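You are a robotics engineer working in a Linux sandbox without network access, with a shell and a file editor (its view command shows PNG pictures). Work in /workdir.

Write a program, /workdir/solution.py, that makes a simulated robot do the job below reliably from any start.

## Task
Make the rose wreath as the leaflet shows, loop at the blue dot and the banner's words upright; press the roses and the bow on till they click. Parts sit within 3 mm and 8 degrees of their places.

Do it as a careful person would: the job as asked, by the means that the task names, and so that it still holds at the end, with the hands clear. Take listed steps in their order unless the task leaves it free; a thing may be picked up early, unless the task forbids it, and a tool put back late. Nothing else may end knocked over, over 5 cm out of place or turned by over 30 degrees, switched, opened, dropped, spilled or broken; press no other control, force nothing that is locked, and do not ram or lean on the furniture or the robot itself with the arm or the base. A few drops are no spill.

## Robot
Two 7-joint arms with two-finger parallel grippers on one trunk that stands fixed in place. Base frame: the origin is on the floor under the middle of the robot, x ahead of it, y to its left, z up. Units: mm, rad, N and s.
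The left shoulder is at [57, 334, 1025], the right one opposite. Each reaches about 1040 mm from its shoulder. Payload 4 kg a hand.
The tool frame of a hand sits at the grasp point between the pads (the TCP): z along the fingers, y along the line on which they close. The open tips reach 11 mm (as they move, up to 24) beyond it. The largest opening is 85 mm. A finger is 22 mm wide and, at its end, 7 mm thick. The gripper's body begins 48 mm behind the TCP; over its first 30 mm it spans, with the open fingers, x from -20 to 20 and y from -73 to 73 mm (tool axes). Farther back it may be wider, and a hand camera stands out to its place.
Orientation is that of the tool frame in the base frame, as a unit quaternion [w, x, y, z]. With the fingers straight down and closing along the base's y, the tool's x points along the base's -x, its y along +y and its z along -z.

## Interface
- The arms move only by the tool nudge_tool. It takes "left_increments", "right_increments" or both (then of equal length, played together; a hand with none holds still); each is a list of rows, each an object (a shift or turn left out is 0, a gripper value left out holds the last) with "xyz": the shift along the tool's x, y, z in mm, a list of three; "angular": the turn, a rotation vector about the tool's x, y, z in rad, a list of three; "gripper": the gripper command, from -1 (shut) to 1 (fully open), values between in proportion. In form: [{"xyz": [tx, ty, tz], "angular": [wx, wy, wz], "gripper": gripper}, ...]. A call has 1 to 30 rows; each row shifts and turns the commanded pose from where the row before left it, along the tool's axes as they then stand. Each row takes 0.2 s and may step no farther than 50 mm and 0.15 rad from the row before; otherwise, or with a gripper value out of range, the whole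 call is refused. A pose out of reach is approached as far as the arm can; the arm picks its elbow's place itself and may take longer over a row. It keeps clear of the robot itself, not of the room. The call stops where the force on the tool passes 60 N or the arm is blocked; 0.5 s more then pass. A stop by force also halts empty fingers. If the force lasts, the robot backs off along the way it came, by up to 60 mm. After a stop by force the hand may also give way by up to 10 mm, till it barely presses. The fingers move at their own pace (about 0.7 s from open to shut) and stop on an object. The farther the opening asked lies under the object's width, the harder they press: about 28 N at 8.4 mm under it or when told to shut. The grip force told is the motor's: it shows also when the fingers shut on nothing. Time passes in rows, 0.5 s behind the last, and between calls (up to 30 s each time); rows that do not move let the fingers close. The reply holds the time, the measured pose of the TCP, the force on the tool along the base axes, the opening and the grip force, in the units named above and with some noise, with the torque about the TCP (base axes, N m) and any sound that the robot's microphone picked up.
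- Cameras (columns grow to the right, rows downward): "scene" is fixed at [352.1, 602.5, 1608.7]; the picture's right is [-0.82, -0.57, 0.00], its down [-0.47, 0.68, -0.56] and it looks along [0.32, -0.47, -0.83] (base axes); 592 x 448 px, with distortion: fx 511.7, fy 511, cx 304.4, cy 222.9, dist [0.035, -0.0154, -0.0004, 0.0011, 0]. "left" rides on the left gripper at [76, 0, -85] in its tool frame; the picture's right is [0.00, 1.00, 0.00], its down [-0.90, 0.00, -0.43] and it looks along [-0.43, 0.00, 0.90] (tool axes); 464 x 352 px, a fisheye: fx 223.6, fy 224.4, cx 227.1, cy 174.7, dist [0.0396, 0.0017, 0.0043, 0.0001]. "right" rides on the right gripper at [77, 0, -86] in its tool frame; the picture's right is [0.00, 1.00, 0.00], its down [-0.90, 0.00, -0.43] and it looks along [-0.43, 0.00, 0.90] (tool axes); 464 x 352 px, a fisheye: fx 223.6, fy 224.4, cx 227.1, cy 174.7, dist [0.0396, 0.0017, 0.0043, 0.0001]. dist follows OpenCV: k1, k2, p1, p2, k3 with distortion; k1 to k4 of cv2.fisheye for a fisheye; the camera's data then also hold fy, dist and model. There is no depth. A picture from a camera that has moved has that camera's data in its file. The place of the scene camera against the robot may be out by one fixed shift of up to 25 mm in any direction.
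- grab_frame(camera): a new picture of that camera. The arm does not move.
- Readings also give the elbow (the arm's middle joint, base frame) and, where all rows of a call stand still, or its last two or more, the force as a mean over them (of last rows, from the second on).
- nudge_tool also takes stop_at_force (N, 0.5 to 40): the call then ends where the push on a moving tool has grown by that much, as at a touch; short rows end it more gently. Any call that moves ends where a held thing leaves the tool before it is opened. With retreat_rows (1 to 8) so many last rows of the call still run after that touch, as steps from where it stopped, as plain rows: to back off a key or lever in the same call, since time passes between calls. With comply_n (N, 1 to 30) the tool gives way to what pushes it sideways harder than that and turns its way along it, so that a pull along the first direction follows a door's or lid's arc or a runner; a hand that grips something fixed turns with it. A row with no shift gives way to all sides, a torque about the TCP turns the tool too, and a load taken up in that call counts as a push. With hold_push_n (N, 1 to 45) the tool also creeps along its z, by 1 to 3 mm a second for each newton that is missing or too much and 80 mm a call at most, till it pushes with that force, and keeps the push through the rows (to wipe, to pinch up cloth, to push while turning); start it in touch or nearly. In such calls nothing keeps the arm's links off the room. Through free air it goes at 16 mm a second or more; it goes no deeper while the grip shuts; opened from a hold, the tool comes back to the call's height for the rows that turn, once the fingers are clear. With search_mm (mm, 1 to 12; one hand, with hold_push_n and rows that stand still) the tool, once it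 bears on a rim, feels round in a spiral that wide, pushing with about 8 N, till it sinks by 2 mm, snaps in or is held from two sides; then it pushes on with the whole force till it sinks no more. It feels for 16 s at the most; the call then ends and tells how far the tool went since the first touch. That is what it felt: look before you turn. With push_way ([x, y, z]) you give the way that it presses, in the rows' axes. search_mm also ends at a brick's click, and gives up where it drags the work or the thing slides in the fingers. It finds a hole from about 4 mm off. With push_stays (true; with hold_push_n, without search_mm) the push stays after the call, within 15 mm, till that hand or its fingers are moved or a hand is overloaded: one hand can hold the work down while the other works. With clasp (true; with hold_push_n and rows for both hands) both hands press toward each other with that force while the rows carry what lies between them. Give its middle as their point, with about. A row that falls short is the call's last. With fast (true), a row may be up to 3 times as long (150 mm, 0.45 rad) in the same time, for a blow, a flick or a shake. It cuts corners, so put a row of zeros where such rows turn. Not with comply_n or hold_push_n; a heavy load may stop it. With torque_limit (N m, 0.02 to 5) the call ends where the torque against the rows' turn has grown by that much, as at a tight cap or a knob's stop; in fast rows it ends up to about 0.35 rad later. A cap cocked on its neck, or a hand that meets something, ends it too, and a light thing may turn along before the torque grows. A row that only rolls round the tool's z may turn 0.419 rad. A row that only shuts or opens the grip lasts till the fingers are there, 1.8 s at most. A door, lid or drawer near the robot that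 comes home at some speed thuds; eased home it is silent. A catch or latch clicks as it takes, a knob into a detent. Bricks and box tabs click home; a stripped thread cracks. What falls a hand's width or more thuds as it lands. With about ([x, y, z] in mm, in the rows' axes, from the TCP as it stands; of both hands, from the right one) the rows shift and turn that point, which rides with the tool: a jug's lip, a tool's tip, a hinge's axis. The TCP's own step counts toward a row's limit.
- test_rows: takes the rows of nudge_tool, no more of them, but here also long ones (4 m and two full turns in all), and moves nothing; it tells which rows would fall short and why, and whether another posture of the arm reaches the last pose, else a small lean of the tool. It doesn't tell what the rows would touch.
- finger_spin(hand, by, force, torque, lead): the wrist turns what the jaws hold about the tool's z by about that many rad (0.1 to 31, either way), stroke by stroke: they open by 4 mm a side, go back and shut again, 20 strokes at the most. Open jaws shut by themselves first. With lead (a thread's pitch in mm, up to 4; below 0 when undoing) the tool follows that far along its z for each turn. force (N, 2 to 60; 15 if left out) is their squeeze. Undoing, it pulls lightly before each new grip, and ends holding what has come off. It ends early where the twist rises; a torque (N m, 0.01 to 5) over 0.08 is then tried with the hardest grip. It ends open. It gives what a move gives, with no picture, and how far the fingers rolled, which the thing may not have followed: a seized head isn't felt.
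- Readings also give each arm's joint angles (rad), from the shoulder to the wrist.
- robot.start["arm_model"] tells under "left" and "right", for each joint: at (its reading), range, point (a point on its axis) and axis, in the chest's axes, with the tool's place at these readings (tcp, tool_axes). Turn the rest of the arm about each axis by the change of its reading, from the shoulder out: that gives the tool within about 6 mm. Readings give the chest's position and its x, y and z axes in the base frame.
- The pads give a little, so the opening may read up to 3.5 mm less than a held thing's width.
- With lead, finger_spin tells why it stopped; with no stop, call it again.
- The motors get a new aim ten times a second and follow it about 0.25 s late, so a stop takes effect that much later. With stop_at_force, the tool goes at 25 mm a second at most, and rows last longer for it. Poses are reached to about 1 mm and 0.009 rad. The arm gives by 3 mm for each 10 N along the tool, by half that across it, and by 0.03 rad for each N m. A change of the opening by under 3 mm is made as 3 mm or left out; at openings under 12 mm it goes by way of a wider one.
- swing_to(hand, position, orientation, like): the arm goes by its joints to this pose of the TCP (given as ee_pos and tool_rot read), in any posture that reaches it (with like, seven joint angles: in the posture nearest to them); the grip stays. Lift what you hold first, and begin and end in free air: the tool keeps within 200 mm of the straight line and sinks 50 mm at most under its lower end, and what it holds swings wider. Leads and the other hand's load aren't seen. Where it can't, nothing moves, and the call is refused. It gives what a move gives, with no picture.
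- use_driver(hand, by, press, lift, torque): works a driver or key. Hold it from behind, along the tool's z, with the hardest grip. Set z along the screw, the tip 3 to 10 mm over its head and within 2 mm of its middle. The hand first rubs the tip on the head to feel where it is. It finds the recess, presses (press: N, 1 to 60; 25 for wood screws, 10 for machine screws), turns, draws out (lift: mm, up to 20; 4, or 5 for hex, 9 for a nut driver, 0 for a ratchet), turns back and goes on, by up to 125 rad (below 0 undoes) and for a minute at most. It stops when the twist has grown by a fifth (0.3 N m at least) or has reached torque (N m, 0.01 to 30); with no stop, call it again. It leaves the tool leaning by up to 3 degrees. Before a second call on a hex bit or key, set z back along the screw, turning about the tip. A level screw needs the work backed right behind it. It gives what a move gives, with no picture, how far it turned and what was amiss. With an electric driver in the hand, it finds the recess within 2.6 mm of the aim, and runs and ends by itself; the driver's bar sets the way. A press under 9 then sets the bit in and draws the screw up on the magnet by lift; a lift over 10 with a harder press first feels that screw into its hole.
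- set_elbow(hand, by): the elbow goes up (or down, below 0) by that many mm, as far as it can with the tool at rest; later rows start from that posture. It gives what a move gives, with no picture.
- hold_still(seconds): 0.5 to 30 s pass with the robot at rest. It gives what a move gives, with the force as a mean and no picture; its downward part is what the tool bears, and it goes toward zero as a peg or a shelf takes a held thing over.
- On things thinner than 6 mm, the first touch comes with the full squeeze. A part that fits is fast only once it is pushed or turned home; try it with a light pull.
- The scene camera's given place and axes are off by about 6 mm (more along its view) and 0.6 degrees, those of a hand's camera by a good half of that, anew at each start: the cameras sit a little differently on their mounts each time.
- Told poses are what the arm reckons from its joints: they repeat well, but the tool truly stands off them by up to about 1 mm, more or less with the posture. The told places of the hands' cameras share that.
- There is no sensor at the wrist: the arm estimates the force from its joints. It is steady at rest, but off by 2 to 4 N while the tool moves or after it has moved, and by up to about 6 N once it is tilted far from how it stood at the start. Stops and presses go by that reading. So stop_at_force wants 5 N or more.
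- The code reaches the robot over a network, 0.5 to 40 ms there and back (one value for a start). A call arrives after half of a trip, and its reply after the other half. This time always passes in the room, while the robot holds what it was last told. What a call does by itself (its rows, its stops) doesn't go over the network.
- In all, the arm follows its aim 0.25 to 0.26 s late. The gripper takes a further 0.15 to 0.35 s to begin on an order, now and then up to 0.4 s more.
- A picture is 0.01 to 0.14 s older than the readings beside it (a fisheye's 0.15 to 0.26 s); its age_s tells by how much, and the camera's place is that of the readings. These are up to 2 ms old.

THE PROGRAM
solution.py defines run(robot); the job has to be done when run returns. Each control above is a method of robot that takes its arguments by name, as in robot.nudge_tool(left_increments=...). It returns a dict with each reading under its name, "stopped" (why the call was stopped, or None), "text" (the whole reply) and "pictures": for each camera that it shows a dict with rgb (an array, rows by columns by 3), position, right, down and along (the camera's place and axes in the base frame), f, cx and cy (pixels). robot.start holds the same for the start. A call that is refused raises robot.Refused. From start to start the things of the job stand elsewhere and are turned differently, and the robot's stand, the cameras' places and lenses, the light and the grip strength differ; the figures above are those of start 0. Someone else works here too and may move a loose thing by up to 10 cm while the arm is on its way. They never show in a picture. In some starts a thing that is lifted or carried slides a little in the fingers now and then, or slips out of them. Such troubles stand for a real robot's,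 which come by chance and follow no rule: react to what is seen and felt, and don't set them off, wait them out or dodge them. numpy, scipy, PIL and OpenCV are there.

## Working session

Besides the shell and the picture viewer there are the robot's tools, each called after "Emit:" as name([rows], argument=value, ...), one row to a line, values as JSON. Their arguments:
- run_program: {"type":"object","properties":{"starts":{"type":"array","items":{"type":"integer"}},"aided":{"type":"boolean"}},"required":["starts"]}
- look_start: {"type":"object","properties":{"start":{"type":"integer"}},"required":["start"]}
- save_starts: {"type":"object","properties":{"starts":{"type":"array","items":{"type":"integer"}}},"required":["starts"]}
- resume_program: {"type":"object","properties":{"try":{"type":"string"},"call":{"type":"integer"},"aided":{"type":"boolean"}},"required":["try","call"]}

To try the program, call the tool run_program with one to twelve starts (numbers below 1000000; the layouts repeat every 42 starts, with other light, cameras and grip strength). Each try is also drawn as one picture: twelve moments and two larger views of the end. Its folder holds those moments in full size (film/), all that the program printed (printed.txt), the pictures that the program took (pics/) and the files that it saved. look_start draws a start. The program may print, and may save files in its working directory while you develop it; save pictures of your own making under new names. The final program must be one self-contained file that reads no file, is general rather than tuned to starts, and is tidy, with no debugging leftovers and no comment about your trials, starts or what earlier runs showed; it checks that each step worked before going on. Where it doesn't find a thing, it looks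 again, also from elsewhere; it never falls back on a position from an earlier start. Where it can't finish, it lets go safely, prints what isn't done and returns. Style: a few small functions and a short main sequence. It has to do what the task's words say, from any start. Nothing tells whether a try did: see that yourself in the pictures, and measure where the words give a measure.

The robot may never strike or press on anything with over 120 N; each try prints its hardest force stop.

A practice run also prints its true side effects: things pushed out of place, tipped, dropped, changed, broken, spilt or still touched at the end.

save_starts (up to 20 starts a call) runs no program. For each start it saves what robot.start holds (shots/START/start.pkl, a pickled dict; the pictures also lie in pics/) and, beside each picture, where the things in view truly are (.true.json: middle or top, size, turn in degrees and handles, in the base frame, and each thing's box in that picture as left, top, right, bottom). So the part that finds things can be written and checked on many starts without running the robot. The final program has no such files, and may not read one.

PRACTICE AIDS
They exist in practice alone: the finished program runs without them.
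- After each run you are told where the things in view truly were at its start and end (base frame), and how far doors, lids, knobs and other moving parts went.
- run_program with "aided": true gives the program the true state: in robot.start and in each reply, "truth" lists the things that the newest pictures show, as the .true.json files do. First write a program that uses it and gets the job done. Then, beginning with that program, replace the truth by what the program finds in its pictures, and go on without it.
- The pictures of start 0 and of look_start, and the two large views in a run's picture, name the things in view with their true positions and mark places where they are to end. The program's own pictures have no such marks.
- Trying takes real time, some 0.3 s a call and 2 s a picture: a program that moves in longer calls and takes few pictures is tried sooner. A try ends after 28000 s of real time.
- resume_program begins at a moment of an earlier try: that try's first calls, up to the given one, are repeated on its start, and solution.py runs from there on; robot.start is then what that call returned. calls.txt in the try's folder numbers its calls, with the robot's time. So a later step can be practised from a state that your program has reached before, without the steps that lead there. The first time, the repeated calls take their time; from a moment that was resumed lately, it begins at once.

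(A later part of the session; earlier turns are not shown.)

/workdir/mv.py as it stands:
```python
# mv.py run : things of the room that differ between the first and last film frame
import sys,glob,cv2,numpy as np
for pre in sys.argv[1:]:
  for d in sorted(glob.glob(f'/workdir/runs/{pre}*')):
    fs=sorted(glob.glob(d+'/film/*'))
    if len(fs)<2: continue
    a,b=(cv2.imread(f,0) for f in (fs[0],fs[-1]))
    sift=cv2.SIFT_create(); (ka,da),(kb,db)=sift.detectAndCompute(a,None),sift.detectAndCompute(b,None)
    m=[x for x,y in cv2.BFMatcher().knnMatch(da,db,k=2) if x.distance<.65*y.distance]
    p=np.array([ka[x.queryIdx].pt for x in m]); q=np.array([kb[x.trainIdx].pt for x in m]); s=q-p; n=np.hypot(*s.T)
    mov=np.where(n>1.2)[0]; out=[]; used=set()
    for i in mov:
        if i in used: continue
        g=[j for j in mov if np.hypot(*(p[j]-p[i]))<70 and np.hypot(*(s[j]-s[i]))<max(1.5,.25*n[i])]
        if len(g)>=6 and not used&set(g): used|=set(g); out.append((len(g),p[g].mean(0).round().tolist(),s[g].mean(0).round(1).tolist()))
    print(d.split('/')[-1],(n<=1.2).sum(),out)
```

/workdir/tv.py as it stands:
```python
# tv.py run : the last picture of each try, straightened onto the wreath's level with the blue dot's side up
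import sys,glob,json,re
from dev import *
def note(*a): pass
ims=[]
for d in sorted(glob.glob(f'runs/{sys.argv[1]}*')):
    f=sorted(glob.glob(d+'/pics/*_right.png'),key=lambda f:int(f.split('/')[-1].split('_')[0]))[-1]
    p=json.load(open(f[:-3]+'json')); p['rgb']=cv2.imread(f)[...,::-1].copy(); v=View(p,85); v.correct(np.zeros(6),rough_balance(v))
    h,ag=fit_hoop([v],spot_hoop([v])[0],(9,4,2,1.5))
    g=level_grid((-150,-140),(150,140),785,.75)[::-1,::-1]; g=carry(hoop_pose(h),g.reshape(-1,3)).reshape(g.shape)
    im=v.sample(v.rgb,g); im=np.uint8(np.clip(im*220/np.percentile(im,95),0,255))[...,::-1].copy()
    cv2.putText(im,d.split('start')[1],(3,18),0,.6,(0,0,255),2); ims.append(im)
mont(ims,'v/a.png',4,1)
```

View /workdir/v/a.png

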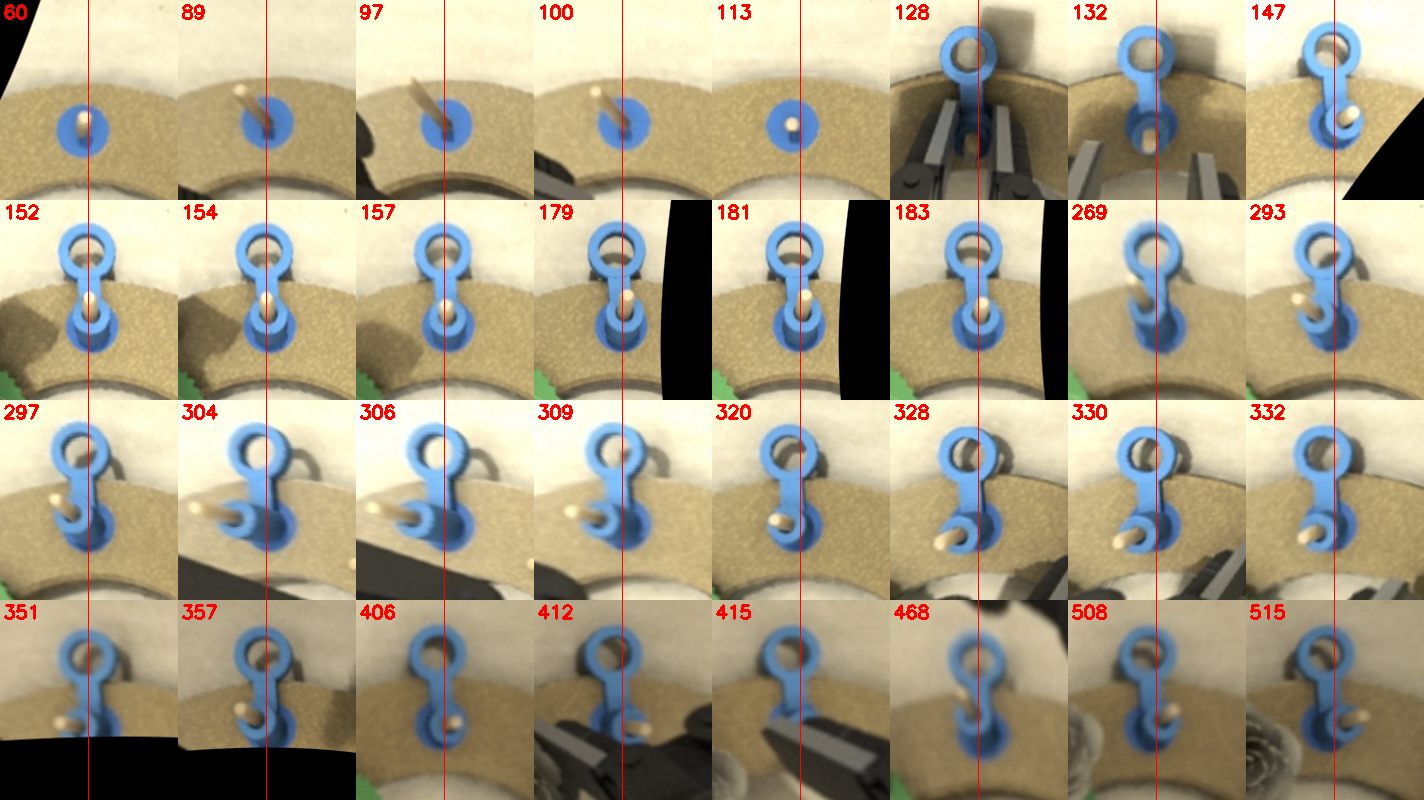

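Emit:
run_program(starts=[386,387,388,389,390,391,392,393])

```text
start 386: the program ran to its end; ended at 928 s after 697 calls; force stops 0; side effects: none; picture: runs/078_start386/film.png
truly, at the start (base frame, mm): wreath hoop middle [681.0, -56.0, 765.0], turned -89.0 degrees; greeting banner middle [724.0, 241.0, 769.0], turned -94.0 degrees; hanging loop middle [623.0, 160.0, 769.0], turned 176.0 degrees; leaf pair middle [521.0, 349.0, 768.0], turned -94.0 degrees; leaf pair middle [514.0, 258.0, 768.0], turned -94.0 degrees; leaf pair middle [507.0, 166.0, 768.0], turned -94.0 degrees; leaf pair middle [579.0, 345.0, 768.0], turned -94.0 degrees; leaf pair middle [572.0, 253.0, 768.0], turned -94.0 degrees; leaf pair middle [565.0, 162.0, 768.0], turned -94.0 degrees; leaf pair middle [637.0, 340.0, 768.0], turned -94.0 degrees; leaf pair middle [630.0, 249.0, 768.0], turned -94.0 degrees; wreath rose middle [645.0, -334.0, 774.0], turned -135.0 degrees; wreath rose middle [555.0, -291.0, 774.0], turned 25.0 degrees; wreath rose middle [775.0, -328.0, 774.0], turned 102.0 degrees; wreath rose middle [560.0, -465.0, 774.0], turned -119.0 degrees; wreath rose middle [666.0, -421.0, 774.0], turned 14.0 degrees
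truly, at the end (base frame, mm): wreath hoop middle [619.0, -57.0, 765.0], turned -90.0 degrees; greeting banner middle [635.0, -57.0, 761.0], turned -90.0 degrees; hanging loop middle [730.0, -57.0, 765.0], turned -90.0 degrees; leaf pair middle [573.0, 23.0, 767.0], turned -40.0 degrees; leaf pair middle [635.0, -148.0, 767.0], turned -59.0 degrees; leaf pair middle [531.0, -25.0, 767.0], turned -179.0 degrees; leaf pair middle [531.0, -89.0, 767.0], turned -139.0 degrees; leaf pair middle [573.0, -138.0, 767.0], turned -99.0 degrees; leaf pair middle [690.0, 2.0, 767.0], turned -120.0 degrees; leaf pair middle [690.0, -116.0, 767.0], turned -19.0 degrees; leaf pair middle [635.0, 35.0, 767.0], turned -80.0 degrees; wreath rose middle [690.0, 3.0, 789.0], turned 143.0 degrees; wreath rose middle [531.0, -89.0, 789.0], turned 42.0 degrees; wreath rose middle [572.0, 23.0, 789.0], turned 135.0 degrees; wreath rose middle [635.0, -149.0, 789.0], turned -64.0 degrees; wreath rose middle [635.0, 34.0, 789.0], turned 87.0 degrees
The wreath is done.

start 387: the program ran to its end; ended at 929 s after 671 calls; force stops 0; side effects: none; picture: runs/078_start387/film.png
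truly, at the start (base frame, mm): wreath hoop middle [622.0, -87.0, 765.0], turned -91.0 degrees; greeting banner middle [685.0, 205.0, 769.0], turned -90.0 degrees; hanging loop middle [591.0, 116.0, 769.0], turned 180.0 degrees; leaf pair middle [475.0, 297.0, 768.0], turned -90.0 degrees; leaf pair middle [475.0, 205.0, 768.0], turned -90.0 degrees; leaf pair middle [475.0, 113.0, 768.0], turned -90.0 degrees; leaf pair middle [533.0, 297.0, 768.0], turned -90.0 degrees; leaf pair middle [533.0, 205.0, 768.0], turned -90.0 degrees; leaf pair middle [533.0, 113.0, 768.0], turned -90.0 degrees; leaf pair middle [591.0, 297.0, 768.0], turned -90.0 degrees; leaf pair middle [591.0, 205.0, 768.0], turned -90.0 degrees; wreath rose middle [554.0, -372.0, 774.0], turned -29.0 degrees; wreath rose middle [502.0, -286.0, 774.0], turned -93.0 degrees; wreath rose middle [756.0, -453.0, 765.0], turned 45.0 degrees; wreath rose middle [493.0, -465.0, 774.0], turned -93.0 degrees; wreath rose middle [587.0, -483.0, 774.0], turned -96.0 degrees
truly, at the end (base frame, mm): wreath hoop middle [600.0, -86.0, 765.0], turned -91.0 degrees; greeting banner middle [616.0, -86.0, 761.0], turned -90.0 degrees; hanging loop middle [712.0, -87.0, 765.0], turned -91.0 degrees; leaf pair middle [513.0, -53.0, 767.0], turned -180.0 degrees; leaf pair middle [615.0, -178.0, 767.0], turned -61.0 degrees; leaf pair middle [512.0, -117.0, 767.0], turned -141.0 degrees; leaf pair middle [555.0, -5.0, 767.0], turned -40.0 degrees; leaf pair middle [617.0, 6.0, 767.0], turned -80.0 degrees; leaf pair middle [672.0, -27.0, 767.0], turned -120.0 degrees; leaf pair middle [553.0, -166.0, 767.0], turned -100.0 degrees; leaf pair middle [671.0, -147.0, 767.0], turned -21.0 degrees; wreath rose middle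 [672.0, -27.0, 789.0], turned -5.0 degrees; wreath rose middle [617.0, 5.0, 789.0], turned -77.0 degrees; wreath rose middle [554.0, -5.0, 789.0], turned 31.0 degrees; wreath rose middle [513.0, -54.0, 789.0], turned -28.0 degrees; wreath rose middle [512.0, -117.0, 789.0], turned -50.0 degrees
The wreath is done.

start 388: the program ran to its end; ended at 1064 s after 774 calls; force stops 0; side effects: none; picture: runs/078_start388/film.png
truly, at the start (base frame, mm): wreath hoop middle [677.0, 21.0, 765.0], turned -89.0 degrees; greeting banner middle [777.0, 302.0, 769.0], turned -90.0 degrees; hanging loop middle [684.0, 212.0, 769.0], turned -180.0 degrees; leaf pair middle [567.0, 392.0, 768.0], turned -90.0 degrees; leaf pair middle [567.0, 300.0, 768.0], turned -90.0 degrees; leaf pair middle [568.0, 208.0, 768.0], turned -90.0 degrees; leaf pair middle [625.0, 393.0, 768.0], turned -90.0 degrees; leaf pair middle [625.0, 301.0, 768.0], turned -90.0 degrees; leaf pair middle [626.0, 209.0, 768.0], turned -90.0 degrees; leaf pair middle [683.0, 393.0, 768.0], turned -90.0 degrees; leaf pair middle [683.0, 301.0, 768.0], turned -90.0 degrees; wreath rose middle [673.0, -271.0, 774.0], turned -113.0 degrees; wreath rose middle [562.0, -238.0, 774.0], turned -3.0 degrees; wreath rose middle [767.0, -312.0, 774.0], turned -6.0 degrees; wreath rose middle [630.0, -452.0, 765.0], turned -50.0 degrees; wreath rose middle [696.0, -400.0, 774.0], turned 31.0 degrees
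truly, at the end (base frame, mm): wreath hoop middle [619.0, 22.0, 765.0], turned -89.0 degrees; greeting banner middle [634.0, 22.0, 761.0], turned -89.0 degrees; hanging loop middle [730.0, 23.0, 765.0], turned -89.0 degrees; leaf pair middle [633.0, 114.0, 767.0], turned -79.0 degrees; leaf pair middle [530.0, 52.0, 767.0], turned -179.0 degrees; leaf pair middle [691.0, -37.0, 767.0], turned -19.0 degrees; leaf pair middle [532.0, -11.0, 767.0], turned -139.0 degrees; leaf pair middle [636.0, -70.0, 767.0], turned -58.0 degrees; leaf pair middle [573.0, -60.0, 767.0], turned -99.0 degrees; leaf pair middle [571.0, 101.0, 767.0], turned -39.0 degrees; leaf pair middle [689.0, 82.0, 767.0], turned -119.0 degrees; wreath rose middle [689.0, 82.0, 789.0], turned 155.0 degrees; wreath rose middle [633.0, 113.0, 789.0], turned -61.0 degrees; wreath rose middle [571.0, 101.0, 789.0], turned 40.0 degrees; wreath rose middle [636.0, -70.0, 789.0], turned 32.0 degrees; wreath rose middle [532.0, -12.0, 789.0], turned 66.0 degrees
The wreath is done.

start 389: the program ran to its end; ended at 1058 s after 761 calls; force stops 0; side effects: none; picture: runs/078_start389/film.png
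truly, at the start (base frame, mm): wreath hoop middle [587.0, 11.0, 765.0], turned -95.0 degrees; greeting banner middle [646.0, 297.0, 769.0], turned -91.0 degrees; hanging loop middle [550.0, 210.0, 769.0], turned 179.0 degrees; leaf pair middle [438.0, 393.0, 768.0], turned -91.0 degrees; leaf pair middle [436.0, 301.0, 768.0], turned -91.0 degrees; leaf pair middle [434.0, 209.0, 768.0], turned -91.0 degrees; leaf pair middle [496.0, 392.0, 768.0], turned -91.0 degrees; leaf pair middle [494.0, 300.0, 768.0], turned -91.0 degrees; leaf pair middle [492.0, 208.0, 768.0], turned -91.0 degrees; leaf pair middle [554.0, 391.0, 768.0], turned -91.0 degrees; leaf pair middle [552.0, 299.0, 768.0], turned -91.0 degrees; wreath rose middle [547.0, -365.0, 774.0], turned 9.0 degrees; wreath rose middle [400.0, -197.0, 774.0], turned -63.0 degrees; wreath rose middle [639.0, -300.0, 774.0], turned -92.0 degrees; wreath rose middle [400.0, -431.0, 774.0], turned 90.0 degrees; wreath rose middle [529.0, -453.0, 765.0], turned -116.0 degrees
truly, at the end (base frame, mm): wreath hoop middle [587.0, 14.0, 765.0], turned -96.0 degrees; greeting banner middle [603.0, 13.0, 761.0], turned -97.0 degrees; hanging loop middle [698.0, 3.0, 765.0], turned -96.0 degrees; leaf pair middle [497.0, -7.0, 767.0], turned -147.0 degrees; leaf pair middle [593.0, -78.0, 767.0], turned -65.0 degrees; leaf pair middle [531.0, -60.0, 767.0], turned -106.0 degrees; leaf pair middle [651.0, -53.0, 767.0], turned -26.0 degrees; leaf pair middle [550.0, 100.0, 767.0], turned -46.0 degrees; leaf pair middle [664.0, 66.0, 767.0], turned 52.0 degrees; leaf pair middle [504.0, 56.0, 767.0], turned -6.0 degrees; leaf pair middle [613.0, 104.0, 767.0], turned 94.0 degrees; wreath rose middle [664.0, 66.0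, 789.0], turned 40.0 degrees; wreath rose middle [613.0, 104.0, 789.0], turned -140.0 degrees; wreath rose middle [651.0, -53.0, 789.0], turned 70.0 degrees; wreath rose middle [593.0, -78.0, 789.0], turned 128.0 degrees; wreath rose middle [496.0, -7.0, 789.0], turned -35.0 degrees
The wreath is done.

start 390: the program ran to its end; ended at 1046 s after 743 calls; force stops 0; side effects: none; picture: runs/078_start390/film.png
truly, at the start (base frame, mm): wreath hoop middle [637.0, -35.0, 765.0], turned -87.0 degrees; greeting banner middle [735.0, 255.0, 769.0], turned -90.0 degrees; hanging loop middle [641.0, 166.0, 769.0], turned 180.0 degrees; leaf pair middle [525.0, 347.0, 768.0], turned -90.0 degrees; leaf pair middle [525.0, 255.0, 768.0], turned -90.0 degrees; leaf pair middle [525.0, 163.0, 768.0], turned -90.0 degrees; leaf pair middle [583.0, 347.0, 768.0], turned -90.0 degrees; leaf pair middle [583.0, 255.0, 768.0], turned -90.0 degrees; leaf pair middle [583.0, 163.0, 768.0], turned -90.0 degrees; leaf pair middle [641.0, 347.0, 768.0], turned -90.0 degrees; leaf pair middle [641.0, 255.0, 768.0], turned -90.0 degrees; wreath rose middle [602.0, -321.0, 774.0], turned -6.0 degrees; wreath rose middle [536.0, -193.0, 765.0], turned 28.0 degrees; wreath rose middle [687.0, -331.0, 774.0], turned -106.0 degrees; wreath rose middle [513.0, -471.0, 774.0], turned 0.0 degrees; wreath rose middle [615.0, -506.0, 765.0], turned -166.0 degrees
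truly, at the end (base frame, mm): wreath hoop middle [620.0, -34.0, 765.0], turned -87.0 degrees; greeting banner middle [636.0, -33.0, 761.0], turned -87.0 degrees; hanging loop middle [732.0, -28.0, 765.0], turned -87.0 degrees; leaf pair middle [569.0, 45.0, 767.0], turned -37.0 degrees; leaf pair middle [530.0, -7.0, 767.0], turned -176.0 degrees; leaf pair middle [688.0, 30.0, 767.0], turned -117.0 degrees; leaf pair middle [641.0, -125.0, 767.0], turned -57.0 degrees; leaf pair middle [694.0, -89.0, 767.0], turned -17.0 degrees; leaf pair middle [534.0, -70.0, 767.0], turned -137.0 degrees; leaf pair middle [577.0, -117.0, 767.0], turned -96.0 degrees; leaf pair middle [632.0, 59.0, 767.0], turned -77.0 degrees; wreath rose middle [688.0, 30.0, 789.0], turned -114.0 degrees; wreath rose middle [534.0, -70.0, 789.0], turned 28.0 degrees; wreath rose middle [694.0, -90.0, 789.0], turned -85.0 degrees; wreath rose middle [641.0, -124.0, 789.0], turned 63.0 degrees; wreath rose middle [631.0, 59.0, 789.0], turned -87.0 degrees
The wreath is done.

start 391: the program ran to its end; ended at 1064 s after 751 calls; force stops 0; side effects: none; picture: runs/078_start391/film.png
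truly, at the start (base frame, mm): wreath hoop middle [630.0, -39.0, 765.0], turned -83.0 degrees; greeting banner middle [748.0, 261.0, 769.0], turned -89.0 degrees; hanging loop middle [656.0, 169.0, 769.0], turned -179.0 degrees; leaf pair middle [535.0, 347.0, 768.0], turned -89.0 degrees; leaf pair middle [538.0, 255.0, 768.0], turned -89.0 degrees; leaf pair middle [540.0, 163.0, 768.0], turned -89.0 degrees; leaf pair middle [593.0, 349.0, 768.0], turned -89.0 degrees; leaf pair middle [596.0, 257.0, 768.0], turned -89.0 degrees; leaf pair middle [598.0, 165.0, 768.0], turned -89.0 degrees; leaf pair middle [651.0, 350.0, 768.0], turned -89.0 degrees; leaf pair middle [654.0, 258.0, 768.0], turned -89.0 degrees; wreath rose middle [705.0, -349.0, 774.0], turned -16.0 degrees; wreath rose middle [553.0, -210.0, 774.0], turned -94.0 degrees; wreath rose middle [788.0, -329.0, 774.0], turned -69.0 degrees; wreath rose middle [499.0, -434.0, 774.0], turned 55.0 degrees; wreath rose middle [598.0, -420.0, 774.0], turned 129.0 degrees
truly, at the end (base frame, mm): wreath hoop middle [619.0, -36.0, 765.0], turned -82.0 degrees; greeting banner middle [635.0, -33.0, 761.0], turned -82.0 degrees; hanging loop middle [730.0, -21.0, 765.0], turned -83.0 degrees; leaf pair middle [528.0, -16.0, 767.0], turned -172.0 degrees; leaf pair middle [647.0, -125.0, 767.0], turned -52.0 degrees; leaf pair middle [584.0, -122.0, 767.0], turned -92.0 degrees; leaf pair middle [623.0, 57.0, 767.0], turned -71.0 degrees; leaf pair middle [682.0, 32.0, 767.0], turned -110.0 degrees; leaf pair middle [563.0, 38.0, 767.0], turned -32.0 degrees; leaf pair middle [698.0, -86.0, 767.0], turned -14.0 degrees; leaf pair middle [537.0, -79.0, 767.0], turned -132.0 degrees; wreath rose middle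 [682.0, 33.0, 789.0], turned -110.0 degrees; wreath rose middle [537.0, -79.0, 789.0], turned -80.0 degrees; wreath rose middle [698.0, -86.0, 789.0], turned -52.0 degrees; wreath rose middle [528.0, -16.0, 789.0], turned 35.0 degrees; wreath rose middle [623.0, 57.0, 789.0], turned -165.0 degrees
The wreath is done.

start 392: the program ran to its end; ended at 1078 s after 768 calls; force stops 0; side effects: none; picture: runs/078_start392/film.png
truly, at the start (base frame, mm): wreath hoop middle [605.0, -97.0, 765.0], turned -86.0 degrees; greeting banner middle [681.0, 196.0, 769.0], turned -94.0 degrees; hanging loop middle [580.0, 114.0, 769.0], turned 176.0 degrees; leaf pair middle [478.0, 303.0, 768.0], turned -94.0 degrees; leaf pair middle [471.0, 211.0, 768.0], turned -94.0 degrees; leaf pair middle [465.0, 119.0, 768.0], turned -94.0 degrees; leaf pair middle [536.0, 298.0, 768.0], turned -94.0 degrees; leaf pair middle [529.0, 207.0, 768.0], turned -94.0 degrees; leaf pair middle [522.0, 115.0, 768.0], turned -94.0 degrees; leaf pair middle [593.0, 294.0, 768.0], turned -94.0 degrees; leaf pair middle [587.0, 203.0, 768.0], turned -94.0 degrees; wreath rose middle [616.0, -337.0, 774.0], turned 64.0 degrees; wreath rose middle [548.0, -259.0, 774.0], turned -89.0 degrees; wreath rose middle [709.0, -387.0, 774.0], turned -145.0 degrees; wreath rose middle [499.0, -551.0, 766.0], turned -170.0 degrees; wreath rose middle [567.0, -505.0, 774.0], turned -131.0 degrees
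truly, at the end (base frame, mm): wreath hoop middle [578.0, -96.0, 765.0], turned -87.0 degrees; greeting banner middle [594.0, -94.0, 761.0], turned -88.0 degrees; hanging loop middle [690.0, -91.0, 765.0], turned -88.0 degrees; leaf pair middle [652.0, -153.0, 767.0], turned -17.0 degrees; leaf pair middle [590.0, -3.0, 767.0], turned -77.0 degrees; leaf pair middle [492.0, -131.0, 767.0], turned -137.0 degrees; leaf pair middle [535.0, -178.0, 767.0], turned -97.0 degrees; leaf pair middle [489.0, -68.0, 767.0], turned -177.0 degrees; leaf pair middle [528.0, -17.0, 767.0], turned -37.0 degrees; leaf pair middle [647.0, -33.0, 767.0], turned -116.0 degrees; leaf pair middle [599.0, -186.0, 767.0], turned -57.0 degrees; wreath rose middle [647.0, -33.0, 789.0], turned 94.0 degrees; wreath rose middle [492.0, -131.0, 789.0], turned -74.0 degrees; wreath rose middle [652.0, -152.0, 789.0], turned -126.0 degrees; wreath rose middle [598.0, -186.0, 789.0], turned -94.0 degrees; wreath rose middle [590.0, -3.0, 789.0], turned -83.0 degrees
Peg 5: the left arm was stopped: stopped in row 6 (left hand): the held thing left the tool; the commanded pose is now the measured one.
Peg 6: the leaf pair does not sit right.
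The wreath is done.

start 393: the program ran to its end; ended at 1178 s after 864 calls; force stops 0; side effects: none; picture: runs/078_start393/film.png
truly, at the start (base frame, mm): wreath hoop middle [732.0, -32.0, 765.0], turned -89.0 degrees; greeting banner middle [785.0, 255.0, 769.0], turned -90.0 degrees; hanging loop middle [691.0, 166.0, 769.0], turned 180.0 degrees; leaf pair middle [575.0, 347.0, 768.0], turned -90.0 degrees; leaf pair middle [575.0, 255.0, 768.0], turned -90.0 degrees; leaf pair middle [575.0, 163.0, 768.0], turned -90.0 degrees; leaf pair middle [633.0, 347.0, 768.0], turned -90.0 degrees; leaf pair middle [633.0, 255.0, 768.0], turned -90.0 degrees; leaf pair middle [633.0, 163.0, 768.0], turned -90.0 degrees; leaf pair middle [691.0, 347.0, 768.0], turned -90.0 degrees; leaf pair middle [691.0, 255.0, 768.0], turned -90.0 degrees; wreath rose middle [751.0, -353.0, 774.0], turned 178.0 degrees; wreath rose middle [559.0, -283.0, 774.0], turned 129.0 degrees; wreath rose middle [850.0, -372.0, 774.0], turned -123.0 degrees; wreath rose middle [589.0, -483.0, 768.0], turned -114.0 degrees; wreath rose middle [698.0, -430.0, 774.0], turned -94.0 degrees
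truly, at the end (base frame, mm): wreath hoop middle [631.0, -32.0, 765.0], turned -91.0 degrees; greeting banner middle [648.0, -33.0, 761.0], turned -91.0 degrees; hanging loop middle [743.0, -34.0, 765.0], turned -91.0 degrees; leaf pair middle [545.0, 2.0, 767.0], turned 179.0 degrees; leaf pair middle [646.0, -124.0, 767.0], turned -60.0 degrees; leaf pair middle [543.0, -62.0, 767.0], turned -141.0 degrees; leaf pair middle [703.0, 26.0, 767.0], turned -119.0 degrees; leaf pair middle [586.0, 49.0, 767.0], turned -41.0 degrees; leaf pair middle [649.0, 60.0, 767.0], turned -80.0 degrees; leaf pair middle [584.0, -112.0, 767.0], turned -100.0 degrees; leaf pair middle [701.0, -93.0, 767.0], turned -20.0 degrees; wreath rose middle [704.0, 27.0, 789.0], turned -141.0 degrees; wreath rose middle [544.0, -62.0, 789.0], turned 154.0 degrees; wreath rose middle [702.0, -93.0, 789.0], turned -104.0 degrees; wreath rose middle [646.0, -124.0, 789.0], turned -51.0 degrees; wreath rose middle [649.0, 59.0, 789.0], turned -58.0 degrees
Peg 0: the loop does not sit right.
The wreath is done.
```

```bash
cd /workdir; python mv.py 078 | grep -v "\[\]$"; python tv.py 078
```

```text
(no output)
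```

View /workdir/v/a.png

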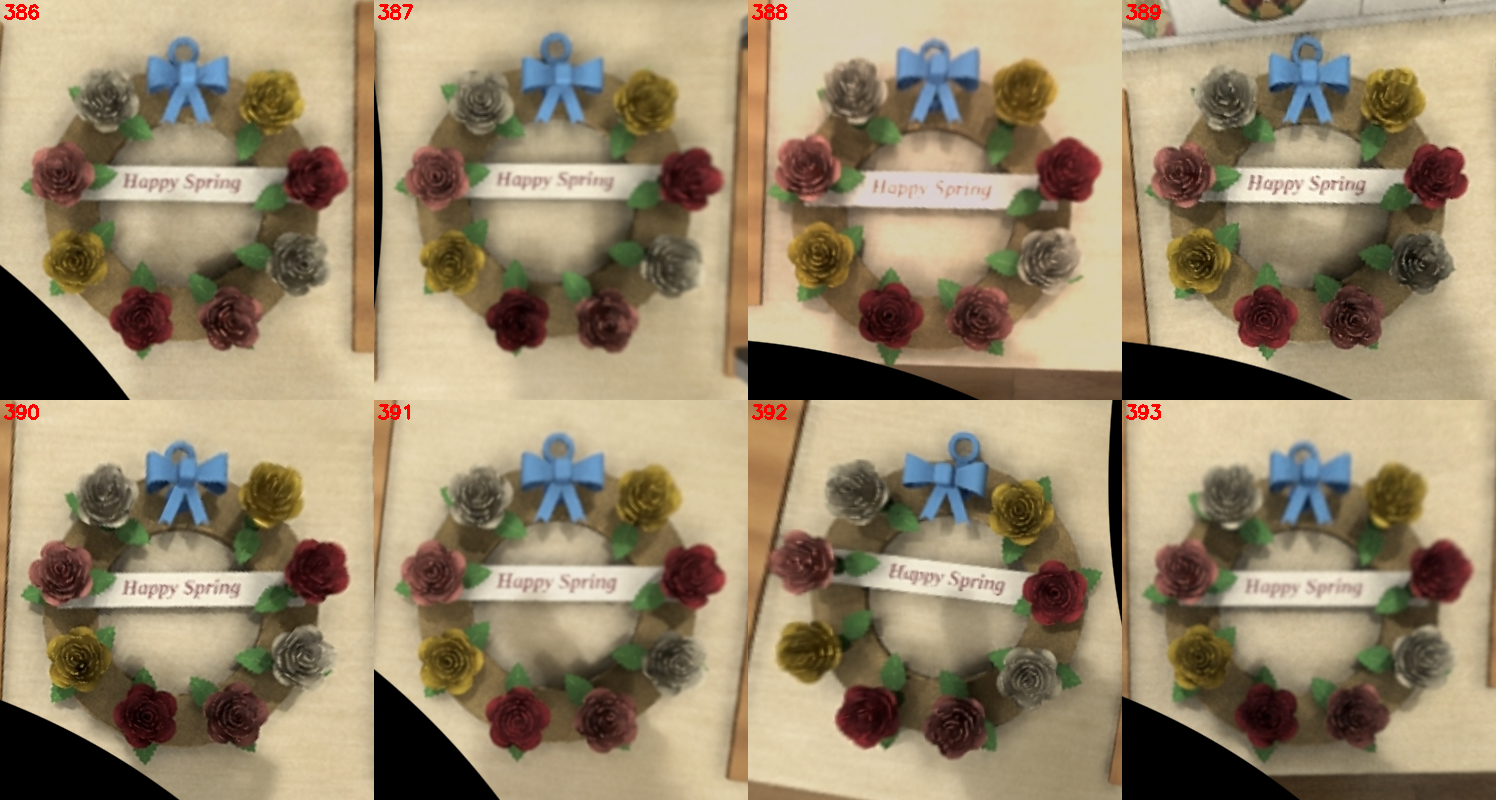

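Emit:
run_program(starts=[394,395,396,397,398,399,400,401])

```text
start 394: the program ran to its end; ended at 1136 s after 820 calls; force stops 0; side effects: none; picture: runs/079_start394/film.png
truly, at the start (base frame, mm): wreath hoop middle [669.0, -78.0, 765.0], turned -86.0 degrees; greeting banner middle [792.0, 215.0, 769.0], turned -87.0 degrees; hanging loop middle [703.0, 121.0, 769.0], turned -177.0 degrees; leaf pair middle [577.0, 294.0, 768.0], turned -87.0 degrees; leaf pair middle [582.0, 203.0, 768.0], turned -87.0 degrees; leaf pair middle [587.0, 111.0, 768.0], turned -87.0 degrees; leaf pair middle [634.0, 298.0, 768.0], turned -87.0 degrees; leaf pair middle [640.0, 206.0, 768.0], turned -87.0 degrees; leaf pair middle [645.0, 114.0, 768.0], turned -87.0 degrees; leaf pair middle [692.0, 301.0, 768.0], turned -87.0 degrees; leaf pair middle [698.0, 209.0, 768.0], turned -87.0 degrees; wreath rose middle [723.0, -330.0, 774.0], turned 144.0 degrees; wreath rose middle [596.0, -285.0, 774.0], turned -142.0 degrees; wreath rose middle [849.0, -393.0, 774.0], turned 0.0 degrees; wreath rose middle [607.0, -480.0, 774.0], turned -92.0 degrees; wreath rose middle [706.0, -500.0, 774.0], turned -61.0 degrees
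truly, at the end (base frame, mm): wreath hoop middle [609.0, -71.0, 765.0], turned -85.0 degrees; greeting banner middle [626.0, -70.0, 761.0], turned -85.0 degrees; hanging loop middle [720.0, -62.0, 765.0], turned -85.0 degrees; leaf pair middle [524.0, -110.0, 767.0], turned -135.0 degrees; leaf pair middle [633.0, -161.0, 767.0], turned -54.0 degrees; leaf pair middle [570.0, -155.0, 767.0], turned -96.0 degrees; leaf pair middle [519.0, -46.0, 767.0], turned -175.0 degrees; leaf pair middle [618.0, 22.0, 767.0], turned -74.0 degrees; leaf pair middle [675.0, -6.0, 767.0], turned -116.0 degrees; leaf pair middle [685.0, -125.0, 767.0], turned -16.0 degrees; leaf pair middle [556.0, 5.0, 767.0], turned -35.0 degrees; wreath rose middle [569.0, -155.0, 789.0], turned -87.0 degrees; wreath rose middle [618.0, 21.0, 789.0], turned -113.0 degrees; wreath rose middle [685.0, -125.0, 789.0], turned 20.0 degrees; wreath rose middle [633.0, -161.0, 789.0], turned -33.0 degrees; wreath rose middle [525.0, -110.0, 789.0], turned -26.0 degrees
Peg 6: the white rose has slid in the fingers.
The wreath is done.

start 395: the program ran to its end; ended at 992 s after 733 calls; force stops 0; side effects: none; picture: runs/079_start395/film.png
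truly, at the start (base frame, mm): wreath hoop middle [578.0, 70.0, 765.0], turned -92.0 degrees; greeting banner middle [635.0, 355.0, 769.0], turned -90.0 degrees; hanging loop middle [541.0, 266.0, 769.0], turned 180.0 degrees; leaf pair middle [425.0, 447.0, 768.0], turned -90.0 degrees; leaf pair middle [425.0, 355.0, 768.0], turned -90.0 degrees; leaf pair middle [425.0, 263.0, 768.0], turned -90.0 degrees; leaf pair middle [483.0, 447.0, 768.0], turned -90.0 degrees; leaf pair middle [483.0, 355.0, 768.0], turned -90.0 degrees; leaf pair middle [483.0, 263.0, 768.0], turned -90.0 degrees; leaf pair middle [541.0, 447.0, 768.0], turned -90.0 degrees; leaf pair middle [541.0, 355.0, 768.0], turned -90.0 degrees; wreath rose middle [487.0, -181.0, 774.0], turned -104.0 degrees; wreath rose middle [437.0, -110.0, 774.0], turned 94.0 degrees; wreath rose middle [610.0, -249.0, 774.0], turned -99.0 degrees; wreath rose middle [462.0, -299.0, 774.0], turned -15.0 degrees; wreath rose middle [544.0, -276.0, 774.0], turned -104.0 degrees
truly, at the end (base frame, mm): wreath hoop middle [580.0, 73.0, 765.0], turned -92.0 degrees; greeting banner middle [597.0, 73.0, 761.0], turned -92.0 degrees; hanging loop middle [692.0, 69.0, 765.0], turned -94.0 degrees; leaf pair middle [492.0, 44.0, 767.0], turned -141.0 degrees; leaf pair middle [536.0, 154.0, 767.0], turned -42.0 degrees; leaf pair middle [494.0, 108.0, 767.0], turned -2.0 degrees; leaf pair middle [531.0, -6.0, 767.0], turned -102.0 degrees; leaf pair middle [649.0, 10.0, 767.0], turned -22.0 degrees; leaf pair middle [594.0, -19.0, 767.0], turned -61.0 degrees; leaf pair middle [654.0, 130.0, 767.0], turned -122.0 degrees; leaf pair middle [600.0, 164.0, 767.0], turned -81.0 degrees; wreath rose middle [653.0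, 130.0, 789.0], turned 170.0 degrees; wreath rose middle [492.0, 44.0, 789.0], turned 109.0 degrees; wreath rose middle [649.0, 10.0, 789.0], turned -79.0 degrees; wreath rose middle [593.0, -19.0, 789.0], turned 46.0 degrees; wreath rose middle [599.0, 164.0, 789.0], turned -2.0 degrees
The wreath is done.

start 396: the program ran to its end; ended at 1027 s after 761 calls; force stops 0; side effects: none; picture: runs/079_start396/film.png
truly, at the start (base frame, mm): wreath hoop middle [675.0, -77.0, 765.0], turned -92.0 degrees; greeting banner middle [735.0, 205.0, 769.0], turned -90.0 degrees; hanging loop middle [641.0, 116.0, 769.0], turned 180.0 degrees; leaf pair middle [525.0, 297.0, 768.0], turned -90.0 degrees; leaf pair middle [525.0, 205.0, 768.0], turned -90.0 degrees; leaf pair middle [525.0, 113.0, 768.0], turned -90.0 degrees; leaf pair middle [583.0, 297.0, 768.0], turned -90.0 degrees; leaf pair middle [583.0, 205.0, 768.0], turned -90.0 degrees; leaf pair middle [583.0, 113.0, 768.0], turned -90.0 degrees; leaf pair middle [641.0, 297.0, 768.0], turned -90.0 degrees; leaf pair middle [641.0, 205.0, 768.0], turned -90.0 degrees; wreath rose middle [646.0, -357.0, 774.0], turned -17.0 degrees; wreath rose middle [520.0, -312.0, 774.0], turned -158.0 degrees; wreath rose middle [819.0, -376.0, 765.0], turned 46.0 degrees; wreath rose middle [586.0, -521.0, 774.0], turned -140.0 degrees; wreath rose middle [670.0, -486.0, 774.0], turned -67.0 degrees
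truly, at the end (base frame, mm): wreath hoop middle [601.0, -81.0, 765.0], turned -92.0 degrees; greeting banner middle [617.0, -82.0, 761.0], turned -91.0 degrees; hanging loop middle [713.0, -84.0, 765.0], turned -92.0 degrees; leaf pair middle [673.0, -24.0, 767.0], turned -122.0 degrees; leaf pair middle [514.0, -47.0, 767.0], turned 179.0 degrees; leaf pair middle [512.0, -111.0, 767.0], turned -142.0 degrees; leaf pair middle [671.0, -143.0, 767.0], turned -22.0 degrees; leaf pair middle [614.0, -174.0, 767.0], turned -61.0 degrees; leaf pair middle [552.0, -161.0, 767.0], turned -102.0 degrees; leaf pair middle [557.0, 1.0, 767.0], turned -41.0 degrees; leaf pair middle [620.0, 9.0, 767.0], turned -81.0 degrees; wreath rose middle [674.0, -24.0, 789.0], turned 13.0 degrees; wreath rose middle [620.0, 10.0, 789.0], turned -103.0 degrees; wreath rose middle [670.0, -143.0, 789.0], turned -3.0 degrees; wreath rose middle [614.0, -173.0, 789.0], turned -142.0 degrees; wreath rose middle [512.0, -110.0, 789.0], turned -29.0 degrees
The wreath is done.

start 397: the program ran to its end; ended at 1000 s after 741 calls; force stops 0; side effects: none; picture: runs/079_start397/film.png
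truly, at the start (base frame, mm): wreath hoop middle [623.0, -47.0, 765.0], turned -91.0 degrees; greeting banner middle [740.0, 244.0, 769.0], turned -93.0 degrees; hanging loop middle [641.0, 160.0, 769.0], turned 177.0 degrees; leaf pair middle [535.0, 348.0, 768.0], turned -93.0 degrees; leaf pair middle [530.0, 256.0, 768.0], turned -93.0 degrees; leaf pair middle [525.0, 164.0, 768.0], turned -93.0 degrees; leaf pair middle [593.0, 344.0, 768.0], turned -93.0 degrees; leaf pair middle [588.0, 252.0, 768.0], turned -93.0 degrees; leaf pair middle [583.0, 161.0, 768.0], turned -93.0 degrees; leaf pair middle [651.0, 341.0, 768.0], turned -93.0 degrees; leaf pair middle [646.0, 249.0, 768.0], turned -93.0 degrees; wreath rose middle [672.0, -344.0, 774.0], turned -65.0 degrees; wreath rose middle [543.0, -211.0, 774.0], turned -23.0 degrees; wreath rose middle [749.0, -362.0, 774.0], turned 30.0 degrees; wreath rose middle [562.0, -512.0, 765.0], turned -156.0 degrees; wreath rose middle [595.0, -382.0, 774.0], turned 84.0 degrees
truly, at the end (base frame, mm): wreath hoop middle [560.0, -29.0, 765.0], turned -91.0 degrees; greeting banner middle [577.0, -29.0, 761.0], turned -90.0 degrees; hanging loop middle [672.0, -30.0, 765.0], turned -91.0 degrees; leaf pair middle [473.0, -59.0, 767.0], turned -140.0 degrees; leaf pair middle [473.0, 4.0, 767.0], turned -180.0 degrees; leaf pair middle [632.0, -89.0, 767.0], turned -20.0 degrees; leaf pair middle [576.0, -121.0, 767.0], turned -60.0 degrees; leaf pair middle [514.0, -109.0, 767.0], turned -100.0 degrees; leaf pair middle [514.0, 53.0, 767.0], turned -40.0 degrees; leaf pair middle [578.0, 63.0, 767.0], turned -80.0 degrees; leaf pair middle [633.0, 31.0, 767.0], turned -120.0 degrees; wreath rose middle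 [632.0, 30.0, 789.0], turned -21.0 degrees; wreath rose middle [473.0, -60.0, 789.0], turned -3.0 degrees; wreath rose middle [631.0, -89.0, 789.0], turned 52.0 degrees; wreath rose middle [576.0, -121.0, 789.0], turned -36.0 degrees; wreath rose middle [577.0, 63.0, 789.0], turned 129.0 degrees
The wreath is done.

start 398: the program ran to its end; ended at 927 s after 683 calls; force stops 0; side effects: none; picture: runs/079_start398/film.png
truly, at the start (base frame, mm): wreath hoop middle [634.0, 70.0, 765.0], turned -94.0 degrees; greeting banner middle [685.0, 355.0, 769.0], turned -90.0 degrees; hanging loop middle [591.0, 266.0, 769.0], turned 180.0 degrees; leaf pair middle [475.0, 447.0, 768.0], turned -90.0 degrees; leaf pair middle [475.0, 355.0, 768.0], turned -90.0 degrees; leaf pair middle [475.0, 263.0, 768.0], turned -90.0 degrees; leaf pair middle [533.0, 447.0, 768.0], turned -90.0 degrees; leaf pair middle [533.0, 355.0, 768.0], turned -90.0 degrees; leaf pair middle [533.0, 263.0, 768.0], turned -90.0 degrees; leaf pair middle [591.0, 447.0, 768.0], turned -90.0 degrees; leaf pair middle [591.0, 355.0, 768.0], turned -90.0 degrees; wreath rose middle [595.0, -211.0, 774.0], turned 103.0 degrees; wreath rose middle [499.0, -111.0, 774.0], turned -24.0 degrees; wreath rose middle [727.0, -225.0, 774.0], turned -147.0 degrees; wreath rose middle [437.0, -386.0, 768.0], turned -78.0 degrees; wreath rose middle [590.0, -340.0, 774.0], turned -37.0 degrees
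truly, at the end (base frame, mm): wreath hoop middle [604.0, 74.0, 765.0], turned -93.0 degrees; greeting banner middle [620.0, 74.0, 761.0], turned -93.0 degrees; hanging loop middle [715.0, 68.0, 765.0], turned -94.0 degrees; leaf pair middle [615.0, -18.0, 767.0], turned -63.0 degrees; leaf pair middle [672.0, 11.0, 767.0], turned -24.0 degrees; leaf pair middle [554.0, -3.0, 767.0], turned -103.0 degrees; leaf pair middle [678.0, 130.0, 767.0], turned -123.0 degrees; leaf pair middle [515.0, 47.0, 767.0], turned -142.0 degrees; leaf pair middle [519.0, 111.0, 767.0], turned -3.0 degrees; leaf pair middle [562.0, 158.0, 767.0], turned -42.0 degrees; wreath rose middle [679.0, 130.0, 789.0], turned 22.0 degrees; wreath rose middle [515.0, 48.0, 789.0], turned -7.0 degrees; wreath rose middle [672.0, 10.0, 789.0], turned 167.0 degrees; wreath rose middle [615.0, -18.0, 789.0], turned -29.0 degrees; wreath rose middle [625.0, 165.0, 789.0], turned -5.0 degrees; wreath rose middle [553.0, -3.0, 789.0], turned 91.0 degrees
The wreath is done.

start 399: the program ran to its end; ended at 928 s after 683 calls; force stops 0; side effects: none; picture: runs/079_start399/film.png
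truly, at the start (base frame, mm): wreath hoop middle [695.0, -32.0, 765.0], turned -92.0 degrees; greeting banner middle [786.0, 259.0, 769.0], turned -87.0 degrees; hanging loop middle [698.0, 165.0, 769.0], turned -177.0 degrees; leaf pair middle [571.0, 338.0, 768.0], turned -87.0 degrees; leaf pair middle [576.0, 247.0, 768.0], turned -87.0 degrees; leaf pair middle [582.0, 155.0, 768.0], turned -87.0 degrees; leaf pair middle [629.0, 342.0, 768.0], turned -87.0 degrees; leaf pair middle [634.0, 250.0, 768.0], turned -87.0 degrees; leaf pair middle [640.0, 158.0, 768.0], turned -87.0 degrees; leaf pair middle [687.0, 345.0, 768.0], turned -87.0 degrees; leaf pair middle [692.0, 254.0, 768.0], turned -87.0 degrees; wreath rose middle [721.0, -354.0, 774.0], turned -142.0 degrees; wreath rose middle [616.0, -222.0, 774.0], turned -103.0 degrees; wreath rose middle [801.0, -335.0, 774.0], turned -91.0 degrees; wreath rose middle [585.0, -416.0, 774.0], turned -89.0 degrees; wreath rose middle [697.0, -453.0, 774.0], turned -72.0 degrees
truly, at the end (base frame, mm): wreath hoop middle [622.0, -32.0, 765.0], turned -91.0 degrees; greeting banner middle [638.0, -32.0, 761.0], turned -91.0 degrees; hanging loop middle [734.0, -33.0, 765.0], turned -90.0 degrees; leaf pair middle [577.0, 50.0, 767.0], turned -41.0 degrees; leaf pair middle [693.0, -93.0, 767.0], turned -21.0 degrees; leaf pair middle [574.0, -112.0, 767.0], turned -101.0 degrees; leaf pair middle [639.0, 60.0, 767.0], turned -80.0 degrees; leaf pair middle [694.0, 27.0, 767.0], turned -121.0 degrees; leaf pair middle [534.0, -62.0, 767.0], turned -141.0 degrees; leaf pair middle [637.0, -123.0, 767.0], turned -60.0 degrees; leaf pair middle [535.0, 2.0, 767.0], turned 179.0 degrees; wreath rose middle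 [574.0, -112.0, 789.0], turned -121.0 degrees; wreath rose middle [639.0, 60.0, 789.0], turned -72.0 degrees; wreath rose middle [577.0, 50.0, 789.0], turned -48.0 degrees; wreath rose middle [535.0, 1.0, 789.0], turned -117.0 degrees; wreath rose middle [534.0, -62.0, 789.0], turned -33.0 degrees
The wreath is done.

start 400: the program ran to its end; ended at 780 s after 595 calls; force stops 0; side effects: none; picture: runs/079_start400/film.png
truly, at the start (base frame, mm): wreath hoop middle [541.0, 70.0, 765.0], turned -89.0 degrees; greeting banner middle [650.0, 357.0, 769.0], turned -89.0 degrees; hanging loop middle [558.0, 266.0, 769.0], turned -179.0 degrees; leaf pair middle [438.0, 445.0, 768.0], turned -89.0 degrees; leaf pair middle [440.0, 353.0, 768.0], turned -89.0 degrees; leaf pair middle [442.0, 261.0, 768.0], turned -89.0 degrees; leaf pair middle [496.0, 446.0, 768.0], turned -89.0 degrees; leaf pair middle [498.0, 354.0, 768.0], turned -89.0 degrees; leaf pair middle [500.0, 262.0, 768.0], turned -89.0 degrees; leaf pair middle [554.0, 447.0, 768.0], turned -89.0 degrees; leaf pair middle [556.0, 355.0, 768.0], turned -89.0 degrees; wreath rose middle [511.0, -251.0, 774.0], turned -140.0 degrees; wreath rose middle [479.0, -106.0, 774.0], turned -87.0 degrees; wreath rose middle [661.0, -225.0, 774.0], turned -34.0 degrees; wreath rose middle [400.0, -313.0, 774.0], turned -110.0 degrees; wreath rose middle [550.0, -372.0, 774.0], turned 39.0 degrees
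truly, at the end (base frame, mm): wreath hoop middle [542.0, 70.0, 765.0], turned -89.0 degrees; greeting banner middle [558.0, 70.0, 761.0], turned -89.0 degrees; hanging loop middle [653.0, 72.0, 765.0], turned -89.0 degrees; leaf pair middle [494.0, 150.0, 767.0], turned -39.0 degrees; leaf pair middle [454.0, 101.0, 767.0], turned -179.0 degrees; leaf pair middle [614.0, 11.0, 767.0], turned -19.0 degrees; leaf pair middle [559.0, -22.0, 767.0], turned -59.0 degrees; leaf pair middle [556.0, 162.0, 767.0], turned -79.0 degrees; leaf pair middle [496.0, -12.0, 767.0], turned -100.0 degrees; leaf pair middle [612.0, 130.0, 767.0], turned -119.0 degrees; leaf pair middle [455.0, 37.0, 767.0], turned -139.0 degrees; wreath rose middle [612.0, 131.0, 789.0], turned 129.0 degrees; wreath rose middle [455.0, 37.0, 789.0], turned -74.0 degrees; wreath rose middle [494.0, 150.0, 789.0], turned 8.0 degrees; wreath rose middle [559.0, -22.0, 789.0], turned -98.0 degrees; wreath rose middle [556.0, 162.0, 789.0], turned 84.0 degrees
The wreath is done.

start 401: the program ran to its end; ended at 913 s after 683 calls; force stops 0; side effects: none; picture: runs/079_start401/film.png
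truly, at the start (base frame, mm): wreath hoop middle [581.0, -32.0, 765.0], turned -88.0 degrees; greeting banner middle [685.0, 255.0, 769.0], turned -90.0 degrees; hanging loop middle [591.0, 166.0, 769.0], turned 180.0 degrees; leaf pair middle [475.0, 347.0, 768.0], turned -90.0 degrees; leaf pair middle [475.0, 255.0, 768.0], turned -90.0 degrees; leaf pair middle [475.0, 163.0, 768.0], turned -90.0 degrees; leaf pair middle [533.0, 347.0, 768.0], turned -90.0 degrees; leaf pair middle [533.0, 255.0, 768.0], turned -90.0 degrees; leaf pair middle [533.0, 163.0, 768.0], turned -90.0 degrees; leaf pair middle [591.0, 347.0, 768.0], turned -90.0 degrees; leaf pair middle [591.0, 255.0, 768.0], turned -90.0 degrees; wreath rose middle [591.0, -361.0, 774.0], turned -143.0 degrees; wreath rose middle [477.0, -285.0, 774.0], turned -166.0 degrees; wreath rose middle [693.0, -351.0, 774.0], turned -94.0 degrees; wreath rose middle [514.0, -449.0, 774.0], turned -70.0 degrees; wreath rose middle [592.0, -434.0, 774.0], turned -94.0 degrees
truly, at the end (base frame, mm): wreath hoop middle [582.0, -33.0, 765.0], turned -88.0 degrees; greeting banner middle [598.0, -33.0, 761.0], turned -88.0 degrees; hanging loop middle [694.0, -30.0, 765.0], turned -88.0 degrees; leaf pair middle [655.0, -90.0, 767.0], turned -19.0 degrees; leaf pair middle [601.0, -124.0, 767.0], turned -57.0 degrees; leaf pair middle [538.0, -114.0, 767.0], turned -98.0 degrees; leaf pair middle [496.0, -67.0, 767.0], turned -138.0 degrees; leaf pair middle [534.0, 46.0, 767.0], turned -38.0 degrees; leaf pair middle [494.0, -4.0, 767.0], turned -178.0 degrees; leaf pair middle [596.0, 59.0, 767.0], turned -77.0 degrees; leaf pair middle [652.0, 29.0, 767.0], turned -118.0 degrees; wreath rose middle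 [651.0, 29.0, 789.0], turned -109.0 degrees; wreath rose middle [595.0, 59.0, 789.0], turned -143.0 degrees; wreath rose middle [655.0, -91.0, 789.0], turned -96.0 degrees; wreath rose middle [494.0, -4.0, 789.0], turned -24.0 degrees; wreath rose middle [496.0, -67.0, 789.0], turned -57.0 degrees
Peg 8: the right arm was stopped: stopped in row 7 (right hand): the held thing left the tool; the commanded pose is now the measured one.
The wreath is done.
```

```bash
cd /workdir; python mv.py 079 | grep -v "\[\]$"; python tv.py 079
```

```text
(no output)
```

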